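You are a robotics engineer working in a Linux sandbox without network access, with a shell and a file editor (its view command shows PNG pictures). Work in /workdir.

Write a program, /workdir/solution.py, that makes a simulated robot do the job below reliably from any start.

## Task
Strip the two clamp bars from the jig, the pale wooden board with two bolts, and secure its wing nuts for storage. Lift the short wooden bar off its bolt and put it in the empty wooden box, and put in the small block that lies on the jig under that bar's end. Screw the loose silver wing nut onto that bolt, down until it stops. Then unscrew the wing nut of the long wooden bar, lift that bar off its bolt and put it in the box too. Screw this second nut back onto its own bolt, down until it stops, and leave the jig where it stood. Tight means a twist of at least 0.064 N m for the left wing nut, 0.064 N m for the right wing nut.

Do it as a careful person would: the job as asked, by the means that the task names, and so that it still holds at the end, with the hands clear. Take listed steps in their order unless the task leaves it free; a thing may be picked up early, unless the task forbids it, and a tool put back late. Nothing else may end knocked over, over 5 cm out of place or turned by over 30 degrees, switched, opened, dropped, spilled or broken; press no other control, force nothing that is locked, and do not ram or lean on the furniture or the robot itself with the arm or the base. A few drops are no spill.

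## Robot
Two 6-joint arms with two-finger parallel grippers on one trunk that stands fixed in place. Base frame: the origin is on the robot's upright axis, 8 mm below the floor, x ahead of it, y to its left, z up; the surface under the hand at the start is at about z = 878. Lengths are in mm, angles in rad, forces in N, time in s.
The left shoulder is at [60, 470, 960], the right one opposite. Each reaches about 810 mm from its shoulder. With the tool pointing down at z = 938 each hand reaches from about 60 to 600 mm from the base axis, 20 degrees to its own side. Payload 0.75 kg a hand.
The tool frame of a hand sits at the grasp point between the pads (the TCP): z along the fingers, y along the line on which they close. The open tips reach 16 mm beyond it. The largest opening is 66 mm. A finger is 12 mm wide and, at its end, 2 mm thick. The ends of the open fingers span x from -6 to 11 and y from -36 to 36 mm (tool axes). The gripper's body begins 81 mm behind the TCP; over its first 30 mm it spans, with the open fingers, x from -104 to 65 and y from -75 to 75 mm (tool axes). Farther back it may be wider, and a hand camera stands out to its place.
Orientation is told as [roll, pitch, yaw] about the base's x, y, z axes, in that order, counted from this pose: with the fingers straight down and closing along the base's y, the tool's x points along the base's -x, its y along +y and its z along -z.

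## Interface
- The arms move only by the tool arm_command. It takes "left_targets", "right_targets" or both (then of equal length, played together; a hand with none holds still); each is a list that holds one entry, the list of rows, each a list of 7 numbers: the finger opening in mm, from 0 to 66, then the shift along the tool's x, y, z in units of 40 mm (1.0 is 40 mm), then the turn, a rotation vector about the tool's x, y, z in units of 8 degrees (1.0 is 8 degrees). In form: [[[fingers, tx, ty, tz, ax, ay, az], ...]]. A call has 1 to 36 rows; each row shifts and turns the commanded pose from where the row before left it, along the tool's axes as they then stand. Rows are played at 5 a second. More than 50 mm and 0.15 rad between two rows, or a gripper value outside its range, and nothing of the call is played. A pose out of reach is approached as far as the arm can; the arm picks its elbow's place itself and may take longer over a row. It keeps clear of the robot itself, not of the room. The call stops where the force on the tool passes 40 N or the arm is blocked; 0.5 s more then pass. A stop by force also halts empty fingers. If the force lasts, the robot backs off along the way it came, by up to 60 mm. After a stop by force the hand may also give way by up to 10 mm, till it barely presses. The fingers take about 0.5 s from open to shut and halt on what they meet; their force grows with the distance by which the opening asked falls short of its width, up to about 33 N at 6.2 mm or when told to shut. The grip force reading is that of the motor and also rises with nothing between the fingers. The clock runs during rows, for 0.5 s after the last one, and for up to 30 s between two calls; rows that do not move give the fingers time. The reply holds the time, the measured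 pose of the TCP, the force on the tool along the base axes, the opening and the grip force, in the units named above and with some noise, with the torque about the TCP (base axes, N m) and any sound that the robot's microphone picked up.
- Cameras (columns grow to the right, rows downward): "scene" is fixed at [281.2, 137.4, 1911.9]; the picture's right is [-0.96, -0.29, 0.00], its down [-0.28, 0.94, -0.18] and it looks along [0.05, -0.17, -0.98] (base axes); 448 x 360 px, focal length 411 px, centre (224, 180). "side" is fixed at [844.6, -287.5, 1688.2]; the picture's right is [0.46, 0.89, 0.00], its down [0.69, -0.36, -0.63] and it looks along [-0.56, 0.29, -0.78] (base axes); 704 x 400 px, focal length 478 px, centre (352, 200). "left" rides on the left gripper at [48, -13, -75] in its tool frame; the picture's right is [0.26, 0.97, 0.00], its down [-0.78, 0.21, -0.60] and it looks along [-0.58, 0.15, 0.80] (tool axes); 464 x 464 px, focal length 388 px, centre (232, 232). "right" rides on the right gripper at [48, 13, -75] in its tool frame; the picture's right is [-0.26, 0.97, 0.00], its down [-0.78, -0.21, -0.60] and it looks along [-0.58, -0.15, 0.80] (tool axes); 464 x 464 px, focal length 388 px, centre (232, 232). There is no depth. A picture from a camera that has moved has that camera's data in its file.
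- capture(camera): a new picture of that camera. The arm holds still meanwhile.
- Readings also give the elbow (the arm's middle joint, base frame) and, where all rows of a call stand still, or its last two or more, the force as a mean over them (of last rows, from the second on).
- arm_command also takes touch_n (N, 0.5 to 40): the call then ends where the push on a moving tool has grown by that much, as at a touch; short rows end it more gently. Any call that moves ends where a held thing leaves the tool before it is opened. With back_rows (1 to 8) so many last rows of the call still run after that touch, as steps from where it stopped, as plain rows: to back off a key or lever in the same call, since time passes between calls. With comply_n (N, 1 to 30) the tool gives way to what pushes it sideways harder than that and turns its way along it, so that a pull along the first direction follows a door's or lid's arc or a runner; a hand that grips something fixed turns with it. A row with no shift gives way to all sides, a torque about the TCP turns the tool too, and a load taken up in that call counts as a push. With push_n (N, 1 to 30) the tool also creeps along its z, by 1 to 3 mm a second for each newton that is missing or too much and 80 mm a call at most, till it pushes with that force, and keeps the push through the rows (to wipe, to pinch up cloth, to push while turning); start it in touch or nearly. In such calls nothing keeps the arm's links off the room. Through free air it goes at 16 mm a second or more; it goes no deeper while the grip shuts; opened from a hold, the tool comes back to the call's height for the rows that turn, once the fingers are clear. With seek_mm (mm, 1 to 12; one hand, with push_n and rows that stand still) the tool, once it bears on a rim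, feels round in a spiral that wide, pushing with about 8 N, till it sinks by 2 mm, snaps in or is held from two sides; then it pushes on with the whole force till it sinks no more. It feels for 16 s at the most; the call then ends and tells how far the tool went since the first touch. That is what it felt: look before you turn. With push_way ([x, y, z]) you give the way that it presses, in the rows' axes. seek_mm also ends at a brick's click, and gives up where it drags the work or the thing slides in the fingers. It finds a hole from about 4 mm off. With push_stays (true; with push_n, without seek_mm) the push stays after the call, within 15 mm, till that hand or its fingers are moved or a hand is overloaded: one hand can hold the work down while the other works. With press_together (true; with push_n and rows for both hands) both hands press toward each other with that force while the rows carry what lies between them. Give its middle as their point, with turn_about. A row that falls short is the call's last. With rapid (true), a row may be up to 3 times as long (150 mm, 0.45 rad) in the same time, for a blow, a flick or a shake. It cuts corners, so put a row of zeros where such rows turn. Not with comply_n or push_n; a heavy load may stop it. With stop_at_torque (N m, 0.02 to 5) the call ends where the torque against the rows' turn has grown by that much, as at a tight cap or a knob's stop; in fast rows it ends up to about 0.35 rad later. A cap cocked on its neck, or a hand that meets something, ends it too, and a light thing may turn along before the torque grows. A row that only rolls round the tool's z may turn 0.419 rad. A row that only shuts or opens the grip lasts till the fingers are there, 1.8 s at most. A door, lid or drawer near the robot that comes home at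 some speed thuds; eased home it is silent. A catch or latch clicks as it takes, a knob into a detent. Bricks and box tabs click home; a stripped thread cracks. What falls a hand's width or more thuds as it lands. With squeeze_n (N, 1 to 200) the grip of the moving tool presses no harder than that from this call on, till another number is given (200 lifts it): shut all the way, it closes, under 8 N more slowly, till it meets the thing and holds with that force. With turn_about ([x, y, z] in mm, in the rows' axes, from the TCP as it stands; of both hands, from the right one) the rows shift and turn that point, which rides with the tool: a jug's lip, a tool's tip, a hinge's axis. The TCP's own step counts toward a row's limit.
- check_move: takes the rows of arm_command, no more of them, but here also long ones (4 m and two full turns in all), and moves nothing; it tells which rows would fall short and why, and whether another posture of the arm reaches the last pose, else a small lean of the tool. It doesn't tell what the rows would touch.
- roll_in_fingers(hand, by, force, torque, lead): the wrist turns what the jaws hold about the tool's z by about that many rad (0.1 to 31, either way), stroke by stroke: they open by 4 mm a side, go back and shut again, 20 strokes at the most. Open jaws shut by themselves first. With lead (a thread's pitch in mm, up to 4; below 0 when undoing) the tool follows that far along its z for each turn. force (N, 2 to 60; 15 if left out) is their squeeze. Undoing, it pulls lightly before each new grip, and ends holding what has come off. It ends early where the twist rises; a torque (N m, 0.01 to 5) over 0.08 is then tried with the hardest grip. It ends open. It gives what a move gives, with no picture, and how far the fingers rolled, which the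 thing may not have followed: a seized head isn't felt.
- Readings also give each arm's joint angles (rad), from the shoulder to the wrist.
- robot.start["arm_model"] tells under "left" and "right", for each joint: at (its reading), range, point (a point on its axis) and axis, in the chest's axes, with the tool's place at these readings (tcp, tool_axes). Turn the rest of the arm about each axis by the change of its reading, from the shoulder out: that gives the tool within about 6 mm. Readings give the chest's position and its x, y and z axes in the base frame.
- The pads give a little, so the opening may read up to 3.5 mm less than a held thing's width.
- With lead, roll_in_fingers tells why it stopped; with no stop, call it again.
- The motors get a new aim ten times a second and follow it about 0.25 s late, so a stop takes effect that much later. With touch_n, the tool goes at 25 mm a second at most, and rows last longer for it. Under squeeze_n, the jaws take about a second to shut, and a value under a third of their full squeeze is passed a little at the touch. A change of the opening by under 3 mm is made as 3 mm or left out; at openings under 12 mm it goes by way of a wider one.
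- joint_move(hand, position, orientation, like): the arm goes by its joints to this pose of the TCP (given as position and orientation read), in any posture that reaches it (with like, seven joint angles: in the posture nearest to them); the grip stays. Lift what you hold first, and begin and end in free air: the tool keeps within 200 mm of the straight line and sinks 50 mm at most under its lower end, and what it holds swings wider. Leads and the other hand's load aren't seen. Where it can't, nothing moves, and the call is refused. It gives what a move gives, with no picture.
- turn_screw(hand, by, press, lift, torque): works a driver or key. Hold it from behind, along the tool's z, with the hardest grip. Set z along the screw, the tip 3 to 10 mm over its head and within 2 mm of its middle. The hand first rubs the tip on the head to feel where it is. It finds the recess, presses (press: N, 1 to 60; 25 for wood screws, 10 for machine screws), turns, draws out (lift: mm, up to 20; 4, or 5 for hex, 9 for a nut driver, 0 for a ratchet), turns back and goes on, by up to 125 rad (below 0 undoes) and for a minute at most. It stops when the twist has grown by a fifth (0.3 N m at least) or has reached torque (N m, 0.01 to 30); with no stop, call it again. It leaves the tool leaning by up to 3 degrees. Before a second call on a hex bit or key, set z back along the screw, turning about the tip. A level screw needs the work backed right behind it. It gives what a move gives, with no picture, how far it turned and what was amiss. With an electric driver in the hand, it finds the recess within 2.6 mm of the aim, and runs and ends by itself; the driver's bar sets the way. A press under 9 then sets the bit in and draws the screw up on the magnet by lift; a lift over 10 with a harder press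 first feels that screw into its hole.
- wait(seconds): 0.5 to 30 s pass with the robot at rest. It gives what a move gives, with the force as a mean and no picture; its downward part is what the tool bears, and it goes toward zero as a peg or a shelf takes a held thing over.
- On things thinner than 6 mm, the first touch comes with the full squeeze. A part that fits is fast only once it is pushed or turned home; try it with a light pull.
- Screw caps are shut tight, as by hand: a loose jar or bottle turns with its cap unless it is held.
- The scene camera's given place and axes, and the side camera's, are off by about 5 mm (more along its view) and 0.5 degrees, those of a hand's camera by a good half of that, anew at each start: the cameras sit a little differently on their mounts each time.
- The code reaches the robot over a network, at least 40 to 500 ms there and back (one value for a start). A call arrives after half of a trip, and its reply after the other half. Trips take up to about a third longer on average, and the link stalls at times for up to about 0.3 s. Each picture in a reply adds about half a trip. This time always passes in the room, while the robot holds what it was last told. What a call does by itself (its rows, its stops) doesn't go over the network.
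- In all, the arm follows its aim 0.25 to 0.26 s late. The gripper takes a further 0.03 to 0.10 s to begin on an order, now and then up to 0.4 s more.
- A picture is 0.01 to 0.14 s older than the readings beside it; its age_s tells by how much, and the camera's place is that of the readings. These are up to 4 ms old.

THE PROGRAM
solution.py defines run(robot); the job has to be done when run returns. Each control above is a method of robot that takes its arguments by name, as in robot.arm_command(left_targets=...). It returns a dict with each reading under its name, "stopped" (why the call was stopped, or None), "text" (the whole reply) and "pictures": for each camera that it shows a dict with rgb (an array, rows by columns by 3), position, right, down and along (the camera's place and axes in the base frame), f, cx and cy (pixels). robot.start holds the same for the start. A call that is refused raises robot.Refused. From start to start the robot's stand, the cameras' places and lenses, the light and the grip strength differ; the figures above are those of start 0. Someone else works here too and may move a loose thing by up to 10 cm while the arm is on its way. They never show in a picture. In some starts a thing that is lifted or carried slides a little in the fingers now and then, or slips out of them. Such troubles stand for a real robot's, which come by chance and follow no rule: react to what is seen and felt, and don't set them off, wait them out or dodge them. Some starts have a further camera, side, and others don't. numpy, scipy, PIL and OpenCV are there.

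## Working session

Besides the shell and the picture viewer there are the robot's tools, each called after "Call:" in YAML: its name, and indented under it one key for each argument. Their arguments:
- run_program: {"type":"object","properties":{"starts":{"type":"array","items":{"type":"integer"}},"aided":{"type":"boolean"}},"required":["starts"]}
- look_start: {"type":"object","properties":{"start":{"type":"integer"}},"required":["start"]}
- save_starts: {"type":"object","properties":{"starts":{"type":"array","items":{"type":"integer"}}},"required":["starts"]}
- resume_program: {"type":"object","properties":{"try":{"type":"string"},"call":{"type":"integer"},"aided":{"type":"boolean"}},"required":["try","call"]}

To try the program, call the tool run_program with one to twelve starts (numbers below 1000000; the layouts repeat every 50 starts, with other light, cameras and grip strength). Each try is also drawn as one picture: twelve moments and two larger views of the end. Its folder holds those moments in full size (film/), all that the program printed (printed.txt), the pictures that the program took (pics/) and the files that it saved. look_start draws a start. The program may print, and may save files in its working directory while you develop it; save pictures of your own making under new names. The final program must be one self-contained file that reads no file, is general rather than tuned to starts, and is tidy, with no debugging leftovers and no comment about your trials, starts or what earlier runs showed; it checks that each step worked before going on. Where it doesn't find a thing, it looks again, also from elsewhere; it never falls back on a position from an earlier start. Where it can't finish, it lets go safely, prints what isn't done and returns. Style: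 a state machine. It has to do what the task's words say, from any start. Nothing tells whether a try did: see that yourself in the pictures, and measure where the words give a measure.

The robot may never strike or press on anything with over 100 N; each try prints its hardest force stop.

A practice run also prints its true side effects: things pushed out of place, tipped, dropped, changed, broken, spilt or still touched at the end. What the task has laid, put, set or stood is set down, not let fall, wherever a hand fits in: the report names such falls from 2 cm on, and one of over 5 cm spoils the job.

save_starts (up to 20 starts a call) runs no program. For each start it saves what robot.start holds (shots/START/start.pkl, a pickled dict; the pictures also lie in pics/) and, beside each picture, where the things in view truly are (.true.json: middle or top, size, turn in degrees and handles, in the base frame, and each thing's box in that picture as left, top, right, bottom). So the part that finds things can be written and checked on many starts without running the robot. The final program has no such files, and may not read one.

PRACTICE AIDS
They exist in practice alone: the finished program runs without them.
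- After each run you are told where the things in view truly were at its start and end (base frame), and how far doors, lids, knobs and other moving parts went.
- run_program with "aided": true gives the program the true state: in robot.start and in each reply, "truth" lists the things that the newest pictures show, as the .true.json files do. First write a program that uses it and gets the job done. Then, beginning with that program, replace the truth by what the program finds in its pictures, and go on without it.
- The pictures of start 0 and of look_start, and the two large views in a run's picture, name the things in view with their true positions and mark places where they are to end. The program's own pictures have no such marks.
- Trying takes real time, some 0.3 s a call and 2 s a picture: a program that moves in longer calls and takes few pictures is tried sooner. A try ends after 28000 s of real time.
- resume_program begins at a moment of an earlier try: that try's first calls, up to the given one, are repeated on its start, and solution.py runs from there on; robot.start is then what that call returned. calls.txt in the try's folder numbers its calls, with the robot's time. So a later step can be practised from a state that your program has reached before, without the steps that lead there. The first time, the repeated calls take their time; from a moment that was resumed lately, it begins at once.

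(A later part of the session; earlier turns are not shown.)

```bash
cd /workdir && ls && wc -l src/*.py && cat mkx.sh && cat src/a_geom.py src/b_shape.py src/c_see.py
```

```text
dev
mkx.sh
o.sh
o2.sh
out.txt
pics
runs
shots
solution.py
src
start0
   80 src/a_geom.py
  173 src/b_shape.py
  219 src/c_see.py
  326 src/d_arm.py
  244 src/e_bench.py
  343 src/f_move.py
  202 src/g_nuts.py
  179 src/h_job.py
 1766 total
#!/bin/bash
cd /workdir; cat src/[a-z]_*[a-z].py dev/hx.py "$@" > solution.py
import copy
from collections import Counter
from enum import Enum
from itertools import cycle

import cv2
import numpy as np
from scipy.ndimage import map_coordinates
from scipy.spatial import ConvexHull
from scipy.spatial.transform import Rotation

# ---------------------------------------------------------------- geometry
# Lengths are in mm and angles in rad. A pose is a 4 x 4 matrix.

UP = np.array([0.0, 0.0, 1.0])


def unit(vector):
    return vector / np.maximum(np.linalg.norm(vector, axis=-1, keepdims=True), 1e-12)


def wrap(angle, period=2 * np.pi):
    return (angle + period / 2) % period - period / 2


def turn(vector):
    return Rotation.from_rotvec(vector).as_matrix()


def turn_vector(rotation):
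    return Rotation.from_matrix(rotation).as_rotvec()


def pose(place=(0, 0, 0), rotation=None):
    matrix = np.eye(4)
    matrix[:3, 3] = place
    if rotation is not None:
        matrix[:3, :3] = rotation
    return matrix


def flat_pose(x, y, z, yaw=0.0):
    return pose((x, y, z), turn(UP * yaw))


def inverse(matrix):
    return pose(-matrix[:3, :3].T @ matrix[:3, 3], matrix[:3, :3].T)


def apply(matrix, points):
    return np.asarray(points, float) @ np.swapaxes(matrix[..., :3, :3], -1, -2) + (
        matrix[:3, 3] if matrix.ndim == 2 else matrix[:, None, :3, 3])


def raised(matrix, height):
    return pose(UP * height) @ matrix


def heading(matrix):
    return np.arctan2(matrix[1, 0], matrix[0, 0])


def nudged(matrix, steps):
    """The pose after a step (shift, turn about its origin) in base axes; steps may be a stack."""
    steps = np.asarray(steps, float)
    result = np.tile(matrix, steps.shape[:-1] + (1, 1))
    result[..., :3, :3] = turn(steps[..., 3:]) @ matrix[:3, :3]
    result[..., :3, 3] += steps[..., :3]
    return result


def gap(points, place, corners):
    """How near a set of points comes to the upright block round some corners that are given in a frame."""
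    local = apply(inverse(place), points)
    return np.maximum(corners.min(0) - local, local - corners.max(0)).max(-1).min(-1)


def step_between(start, end):
    return np.r_[end[:3, 3] - start[:3, 3], turn_vector(end[:3, :3] @ start[:3, :3].T)]


# ---------------------------------------------------------------- shapes

class Solid:
    """A convex part of a thing, with the edges by which a camera can know it.

    brightness is +1 where the part is brighter than what lies around it, -1 where darker and
    0 where either may be. With rim only the edges of its top count.
    """

    def __init__(self, corners, brightness=0, rim=False):
        self.corners = np.asarray(corners, float)
        self.brightness, self.rim = brightness, rim
        hull = ConvexHull(self.corners)
        self.planes = np.unique(hull.equations.round(6), axis=0)
        ends, normals = [], []
        for face, neighbours in enumerate(hull.neighbors):
            for corner, other in enumerate(neighbours):
                pair = hull.equations[[face, other], :3]
                wanted = not rim or pair[:, 2].max() > 0.9
                if wanted and other > face and pair[0] @ pair[1] < 0.9995:
                    ends.append(np.delete(hull.simplices[face], corner))
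                    normals.append(pair[np.argsort(pair[:, 2])])
        self.ends = np.array(ends, int).reshape(-1, 2)
        self.normals = np.array(normals).reshape(-1, 2, 3)
        self.sharp = (self.normals[:, 0] * self.normals[:, 1]).sum(1) < 0.6

    def shifted(self, shift):
        return Solid(self.corners + shift, self.brightness, self.rim)

    def edges_seen(self, eye):
        facing = (self.normals * (eye - self.corners[self.ends[:, 0]])[:, None]).sum(2) > 0
        return np.flatnonzero((facing[:, 0] != facing[:, 1]) | (facing.all(1) & self.sharp))

    def hides(self, points, eye):
        near = points @ self.planes[:, :3].T + self.planes[:, 3] + 0.05
        rate = (eye - points) @ self.planes[:, :3].T
        crossing = -near / np.where(abs(rate) < 1e-9, 1e-9, rate)
        enter = np.where(rate < 0, crossing, 0).max(1).clip(0)
        leave = np.where(rate >= 0, crossing, 1).min(1).clip(max=1)
        return enter < leave


class Strokes:
    """Edges that are given one by one: start, end, and the way out of the part that they bound."""

    def __init__(self, strokes, brightness):
        strokes = np.asarray(strokes, float)
        self.corners = strokes[:, :2].reshape(-1, 3)
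        self.ends = np.arange(len(self.corners)).reshape(-1, 2)
        self.normals = strokes[:, 2:]
        self.brightness = brightness

    def edges_seen(self, eye):
        return range(len(self.ends))

    def hides(self, points, eye):
        return np.zeros(len(points), bool)


def cuboid(centre, size):
    signs = np.array([[x, y, z] for x in (-1, 1) for y in (-1, 1) for z in (-1, 1)])
    return np.asarray(centre, float) + signs * np.asarray(size) / 2


def lathed(profile, centre=(0, 0, 0), sides=20):
    angles = np.arange(sides) * 2 * np.pi / sides
    return np.array([[radius * np.cos(a), radius * np.sin(a), z]
                     for radius, z in profile for a in angles]) + centre


class Outline:
    """Points along the edges of a thing that can be seen from one place, in the thing's frame."""

    def __init__(self, solids, eye, spacing, others=()):
        rows = []
        for number, solid in enumerate(solids):
            for edge in solid.edges_seen(eye):
                first, last = solid.ends[edge]
                start, end = solid.corners[first], solid.corners[last]
                span = np.linalg.norm(np.cross(end - start, unit(eye - start)))
                count = max(1, round(span / spacing))
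                for share in (np.arange(count) + 0.5) / count:
                    rows.append([*(start + share * (end - start)), *unit(end - start),
                                 *solid.normals[edge, 0], solid.brightness, min(1, span / spacing),
                                 number, first, last, share])
        rows = np.array(rows).reshape(-1, 15)
        for solid in solids:
            rows = rows[~solid.hides(rows[:, :3], eye)]
        for relation, other in others:
            for solid in other:
                rows = rows[~solid.hides(apply(relation, rows[:, :3]), apply(relation, eye))]
        self.rows = rows
        self.points, self.tangents, outward = rows[:, :3], rows[:, 3:6], rows[:, 6:9]
        self.tangents *= np.sign((np.cross(self.tangents, outward) * (self.points - eye)).sum(1))[:, None]
        self.brightness, self.weights = rows[:, 9], rows[:, 10]


# The jig's frame lies in the middle of the board's top: x away from the robot, y to its left.
# The board rests on its near edge and on a runner, so it slopes.
BOARD_SIZE = np.array([185.0, 356.0, 9.0])
BOARD_ON_TABLE = pose((0, 0, 16.8), turn([0, -np.radians(4.6), 0]))
BOLTS = {"left": np.array([-4.6, -34.7, 0.0]), "right": np.array([-18.0, -132.8, 0.0])}
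BOLT_HEIGHT, PITCH = 54.9, 1.27
THREAD_TOP, THREAD_END = 54.0, 27.5     # the heights between which a nut runs
BOARD = Solid(cuboid((0, 0, -BOARD_SIZE[2] / 2), BOARD_SIZE), brightness=1, rim=True)
BOLT_SHAPES = {side: Solid(lathed([(3.17, 0), (3.17, BOLT_HEIGHT - 0.9), (2.3, BOLT_HEIGHT)], foot))
               for side, foot in BOLTS.items()}
JIG_SHAPE = [BOARD, *BOLT_SHAPES.values()]
JIG_FROM_BOLT = {side: [part.shifted(-foot - UP * BOLT_HEIGHT) for part in JIG_SHAPE] for side, foot in BOLTS.items()}

# The frames of the loose things lie in the middle of their undersides.
BOX_SIZE, BOX_WALL, BOX_FLOOR = np.array([140.0, 240.0, 60.0]), 7.0, 5.0
BOX_SHAPE = [Solid(cuboid(np.r_[side * (BOX_SIZE[:2] - BOX_WALL) / 2, BOX_SIZE[2] / 2],
                          np.where(np.r_[side, 0] == 0, BOX_SIZE, BOX_WALL)), brightness=1, rim=True)
             for side in np.array([(1, 0), (-1, 0), (0, 1), (0, -1)])]
SHORT_BAR_SIZE = np.array([104.8, 27.0, 12.0])
LONG_BAR_SIZE = np.array([171.5, 27.0, 12.0])
BLOCK_SIZE = np.array([36.0, 21.0, 14.0])
NUT_SIZE = np.array([29.4, 17.4, 16.0])
WING = [(6.1, 1.5), (10.4, 4.1), (14.7, 11.4), (14.4, 14.5), (13.3, 15.9), (10.0, 14.9), (4.8, 8.6)]
NUT_SHAPE = [Solid(lathed([(8.7, 0.6), (8.7, 1.4)]), rim=True), Solid(lathed([(6.5, 1.4), (4.55, 8.5)]))] + [
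    Solid([(side * radius, y, z) for radius, z in WING for y in (-1.0, 1.0)]) for side in (-1, 1)]
BORE = lathed([(3.1, 8.5)], sides=12)
NUT_BORE = Strokes(np.stack([BORE, np.roll(BORE, 1, 0), BORE * (1, 1, 0)], 1), brightness=-1)
TOPPLED = pose((0, -8.0, 8.3), turn([-np.radians(118), 0, 0]))      # a nut that rests on its rim and its wings
NUT_FACES = [(NUT_SIZE, NUT_SHAPE + [NUT_BORE]),
             (np.array([29.4, 22.0, 16.0]), [Solid(apply(TOPPLED, part.corners)) for part in NUT_SHAPE])]


def slab_faces(size):
    """The size and shape of a slab as it lies flat, and as it stands on its edge."""
    return [(sides, [Solid(cuboid((0, 0, sides[2] / 2), sides))]) for sides in (size, size[[0, 2, 1]])]


# The gripper, in the tool's frame.
FINGERTIP = 16.0


def finger_edges(opening):
    strokes = []
    for side in (-1, 1):
        back, front, outer = (np.array([x, side * (opening / 2 + y), FINGERTIP])
                              for x, y in ((-1.7, 0.05), (8.0, 0.0), (8.05, 2.35)))
        inner_way, outer_way = np.array([-0.364, side * 0.101, -1]), np.array([0.204, side * 0.429, -1])
        strokes += [(back + (1.4, 0, 0), front - (1.4, 0, 0), (0, -side, 0)),
                    (back + 1.5 * inner_way, back + 45 * inner_way, (0, -side, 0)),
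                    (outer + 1.5 * outer_way, outer + 22 * outer_way, (1, side, 1))]
    return [Strokes(strokes, brightness=-1)]


def finger_bodies(opening):
    blade = [(-2.7, -1, 17), (9, -1, 17), (9, 3.4, 17), (-28, 5.5, -55), (24, 5.5, -55), (24, 34, -55), (-28, 34, -55)]
    root = [(14, 10, -8), (28, 4, -40), (30, 40, -30), (0, 40, -30)]
    return [(np.array(part) + (0, opening / 2, 0)) * (1, side, 1) for side in (-1, 1) for part in (blade, root)]


def hand_points(opening):
    """Points on the fingers and on the front of the gripper's body, to judge its clearance by."""
    fingers = [(x, side * (opening / 2 + y), FINGERTIP - back) for back in (0, 6, 13, 21, 30, 40, 50, 62)
               for x in np.linspace(-1.7 - 0.364 * back, 8 + 0.204 * back, 2 + back // 18)
               for y in (0.1 * back, 2.35 + 0.43 * back) for side in (-1, 1)]
    rail = [(x, y, -76) for x in (-30, 30) for y in range(-80, 81, 20)]
    ends = [(x, y, -68) for x in (-110, -92, -74, 52, 70) for y in (-27, -9, 9, 27)]
    return np.array(fingers + rail + ends, float)


def camera_mount(side):
    mirror = 1 if side == "right" else -1
    axes = np.array([[-0.2565 * mirror, 0.9665, 0], [-0.7757, -0.205 * mirror, -0.5968],
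                     [-0.577, -0.1535 * mirror, 0.802]]).T
    return pose((48, 13 * mirror, -75), Rotation.from_matrix(axes).as_matrix())


# ---------------------------------------------------------------- pictures

class Picture:
    """One picture, the camera's pose in the base frame, and the edges that it shows."""

    BINS = 16

    def __init__(self, shot):
        self.rgb = shot["rgb"].astype(np.float32)
        self.focus = shot["f"]
        self.centre = np.array([shot["cx"], shot["cy"]]) - 0.5
        self.size = np.array(self.rgb.shape[1::-1])
        axes = np.array([shot["right"], shot["down"], shot["along"]]).T
        self.camera = pose(shot["position"], Rotation.from_matrix(axes).as_matrix())
        self.covered = np.zeros(self.rgb.shape[:2], np.uint8)
        self.smooth = cv2.GaussianBlur(self.rgb, (0, 0), 0.8)
        self.grey = self.smooth.mean(2)
        self.level = cv2.GaussianBlur(self.grey, (0, 0), 2.5) + 20
        self.maps = {}

    def project(self, points):
        local = apply(inverse(self.camera), points)
        return local[..., :2] / np.maximum(local[..., 2:], 1.0) * self.focus + self.centre

    def cover(self, corners):
        """Marks the part of the picture that a convex body hides."""
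        hull = cv2.convexHull(self.project(corners).clip(-4000, 4000).astype(np.int32))
        cv2.fillConvexPoly(self.covered, hull, 1)
        self.maps = {}

    def without(self, bodies):
        """A copy in which these convex bodies are masked too."""
        picture = copy.copy(self)
        picture.covered, picture.maps = self.covered.copy(), {}
        for corners in bodies:
            if (apply(inverse(self.camera), corners)[:, 2] > 10).all():
                picture.cover(corners)
        return picture

    def shows(self, pixels, bare=True):
        inside = ((pixels >= 3) & (pixels <= self.size - 4)).all(-1)
        if not bare:
            return inside
        cells = np.clip(pixels + 0.5, 0, self.size - 1).astype(int)
        return inside & (self.covered[cells[..., 1], cells[..., 0]] == 0)

    def edge_maps(self, contrast, spread):
        """How much like an edge each pixel is, for each direction, signed and then unsigned."""
        if (contrast, 0) not in self.maps:
            dx, dy = (cv2.Scharr(self.grey, cv2.CV_32F, *d) / 32 / self.level for d in ((1, 0), (0, 1)))
            power = dx ** 2 + dy ** 2 + 1e-12
            strength = power / (power + contrast ** 2) * (self.covered == 0)
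            signed = []
            for angle in np.arange(self.BINS) * 2 * np.pi / self.BINS:
                match = np.maximum(-(dx * np.cos(angle) + dy * np.sin(angle)), 0) ** 2 / power
                signed.append(cv2.GaussianBlur((strength * match ** 4).astype(np.float32), (0, 0), 0.7))
            half = self.BINS // 2
            self.maps[contrast, 0] = np.array(signed + [signed[k] + signed[k + half] for k in range(half)])
        if (contrast, spread) not in self.maps:
            disc = cv2.getStructuringElement(cv2.MORPH_ELLIPSE, (2 * spread + 1,) * 2)
            self.maps[contrast, spread] = np.array([cv2.GaussianBlur(cv2.dilate(layer, disc), (0, 0), spread / 2)
                                                    for layer in self.maps[contrast, 0]])
        return self.maps[contrast, spread]

    def trace(self, outline, poses):
        """Where the outline falls in the picture, and the outward normals there."""
        pixels = self.project(apply(poses, outline.points))
        along = unit(self.project(apply(poses, outline.points + 0.1 * outline.tangents)) - pixels)
        return pixels, np.stack([-along[..., 1], along[..., 0]], -1)

    def score(self, outline, poses, contrast, spread):
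        """How well the outline lies on edges of the picture, for each of the poses."""
        maps = self.edge_maps(contrast, spread)
        pixels, normals = self.trace(outline, poses)
        bins = np.rint(np.arctan2(normals[..., 1], normals[..., 0]) * self.BINS / (2 * np.pi)).astype(int)
        half = self.BINS // 2
        bins = np.where(outline.brightness == 0, self.BINS + bins % half,
                        (bins + half * (outline.brightness < 0)) % self.BINS)
        cells = np.clip(pixels + 0.5, 0, self.size - 1).astype(int)
        values = np.where(self.shows(pixels), maps[bins, cells[..., 1], cells[..., 0]] - 0.12, 0)
        return values @ outline.weights / max(outline.weights.sum(), 1.0)

    def nearest_edges(self, pixels, normals, brightness, reach):
        """How far along each normal an edge lies, and its contrast."""
        steps = np.arange(-reach - 1, reach + 1.01, 0.5)
        along = np.stack([-normals[:, 1], normals[:, 0]], 1)
        grid = (pixels[:, None, None] + normals[:, None, None] * steps[None, :, None, None]
                + along[:, None, None] * np.array([-1.0, 0.0, 1.0])[None, None, :, None])
        profile = map_coordinates(self.grey, [grid[..., 1], grid[..., 0]], order=1, mode="nearest").mean(2)
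        slope = profile[:, :-2] - profile[:, 2:]
        slope = np.where(brightness[:, None] == 0, abs(slope), slope * brightness[:, None])
        before, middle, after = slope[:, :-2], slope[:, 1:-1], slope[:, 2:]
        peaks = np.where((middle >= before) & (middle > after), middle, 0).clip(0)
        best = (np.sqrt(peaks) * np.exp(-0.5 * (steps[2:-2] / reach) ** 2 * 2)).argmax(1)
        row = np.arange(len(best)), best
        bend = np.minimum(before[row] - 2 * middle[row] + after[row], -1e-6)
        offsets = steps[2:-2][best] + np.clip((before[row] - after[row]) / (2 * bend), -1, 1) / 2
        level = map_coordinates(self.level, [pixels[:, 1], pixels[:, 0]], order=1, mode="nearest")
        return offsets, peaks[row] / level * self.shows(pixels)


class Fit:
    """Lays a shape on the edges of a picture, starting from a guess of its pose.

    doubt holds the ways in which the guess may be off, one step of usual size per column.
    others lists (pose, solids) of things that may stand in front.
    """

    def __init__(self, picture, solids, guess, doubt, contrast, others=(), spacing=4.0):
        self.picture, self.solids, self.guess, self.doubt = picture, solids, guess, doubt
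        self.contrast, self.others, self.spacing = contrast, others, spacing
        self.state = np.zeros(doubt.shape[1])
        self.pose = guess
        self.support = self.seen = self.merit = self.length = 0.0

    def poses(self, states):
        return nudged(self.guess, states @ self.doubt.T)

    def outline(self, spacing):
        eye = apply(inverse(self.pose), self.picture.camera[:3, 3])
        return Outline(self.solids, eye, spacing * np.linalg.norm(eye) / self.picture.focus,
                       [(inverse(place) @ self.pose, solids) for place, solids in self.others])

    def slopes(self, outline):
        pixels, normals = self.picture.trace(outline, self.pose)
        moved = self.picture.project(apply(self.poses(self.state + 1e-3 * np.eye(len(self.state))), outline.points))
        return pixels, normals, (((moved - pixels) * normals).sum(2) / 1e-3).T

    def search(self, spreads=(8, 5, 3, 2, 1), samples=1200):
        """Tries many poses, from coarse to fine, and keeps the best."""
        outline = self.outline(2 * self.spacing)
        if len(outline.points) < 6:
            return self
        random = np.random.default_rng(0)
        pixels, _, slopes = self.slopes(outline)
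        slopes = slopes[self.picture.shows(pixels)]
        size = len(self.state)
        states = random.normal(size=(2 * samples, size)) * 1.2
        for spread in spreads:
            merits = self.picture.score(outline, self.poses(states), self.contrast, spread)
            merits -= 0.004 * (states ** 2).sum(1)
            order = np.argsort(-merits)
            best = states[order[:samples // 30]]
            grip = slopes.T @ slopes / max(len(slopes), 1) / (0.6 * spread) ** 2 + 4 * np.eye(size)
            jitter = random.normal(size=(samples, size)) @ np.linalg.cholesky(np.linalg.inv(grip)).T
            states = np.vstack([best, best[random.integers(len(best), size=samples)] + jitter])
        self.state = best[0]
        self.pose = self.poses(self.state)
        return self

    def polish(self, reaches=(3, 2, 1.5), noise=1.0):
        """Brings the pose to a fraction of a pixel, and judges how well the picture bears it out."""
        for reach in reaches:
            outline = self.outline(self.spacing)
            if len(outline.points) < 6:
                return self
            pixels, normals, slopes = self.slopes(outline)
            offsets, contrasts = self.picture.nearest_edges(pixels, normals, outline.brightness, reach)
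            trust = outline.weights * contrasts ** 2 / (contrasts ** 2 + self.contrast ** 2)
            change = np.zeros(len(self.state))
            for _ in range(4):
                misses = offsets - slopes @ change
                weights = trust / (1 + (3 * misses / reach) ** 2) / noise ** 2
                stiffness = slopes.T @ (slopes * weights[:, None]) + np.eye(len(change))
                change = np.linalg.solve(stiffness, slopes.T @ (weights * offsets) - self.state)
            self.state = self.state + change
            self.pose = self.poses(self.state)
        shown = outline.weights * self.picture.shows(pixels)
        self.seen = shown.sum() / outline.weights.sum()
        self.support = (trust * (abs(misses) < 1.0)).sum() / max(shown.sum(), 1.0)
        self.merit = self.picture.score(outline, self.pose[None], self.contrast, 1)[0]
        self.spread = self.doubt @ np.linalg.inv(stiffness) @ self.doubt.T
        self.length = outline.weights.sum()
        return self


def doubt_about(guess, shifts, turns, frame=None):
    """Steps for a Fit: shifts along, and turns about, the axes of a frame (the guess's own if none)."""
    frame = guess if frame is None else frame
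    axes = frame[:3, :3]
    steps = np.zeros((6, 6))
    steps[:3, :3] = axes * shifts
    steps[3:, 3:] = axes * turns
    steps[:3, 3:] = np.cross(steps[3:, 3:].T, guess[:3, 3] - frame[:3, 3]).T
    return steps


def sweep(picture, solids, candidates, shifts, turns, contrast, spread, others=(), keep=5, spacing=4.0):
    """Fits a shape that may lie anywhere. candidates holds one stack of poses for each way it may be turned."""
    ranked = []
    for poses in candidates:
        poses = poses[picture.shows(picture.project(poses[:, :3, 3]), bare=False)]
        if len(poses):
            outline = Fit(picture, solids, poses[len(poses) // 2], np.eye(6), contrast, others).outline(2 * spacing)
            scores = np.concatenate([picture.score(outline, part, contrast, spread)
                                     for part in np.array_split(poses, len(poses) // 2000 + 1)])
            ranked += [(scores[k], poses[k]) for k in np.argsort(-scores)[:10 * keep]]
    fits = []
    for _, guess in sorted(ranked, key=lambda entry: -entry[0]):
        steps = [abs(step_between(fit.guess, guess)) for fit in fits]
        if all(step[:3].max() > 2.5 * max(shifts) or step[5] > 3 * turns[2] for step in steps):
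            fit = Fit(picture, solids, guess, doubt_about(guess, shifts, turns), contrast, others, spacing)
            fits.append(fit.search([s for s in (5, 3, 2, 1) if s <= spread], 400).polish())
            if len(fits) == keep:
                break
    return sorted(fits, key=lambda fit: -fit.merit)


def grid(frame, xs, ys, yaws, zs=(0.0,), base=np.eye(4)):
    """Candidates for a sweep, on a grid in a frame."""
    places = np.stack(np.meshgrid(xs, ys, zs), -1).reshape(-1, 3)
    stacks = []
    for yaw in yaws:
        poses = np.tile(flat_pose(0, 0, 0, yaw), (len(places), 1, 1))
        poses[:, :3, 3] = places
        stacks.append(frame @ poses @ base)
    return stacks
```

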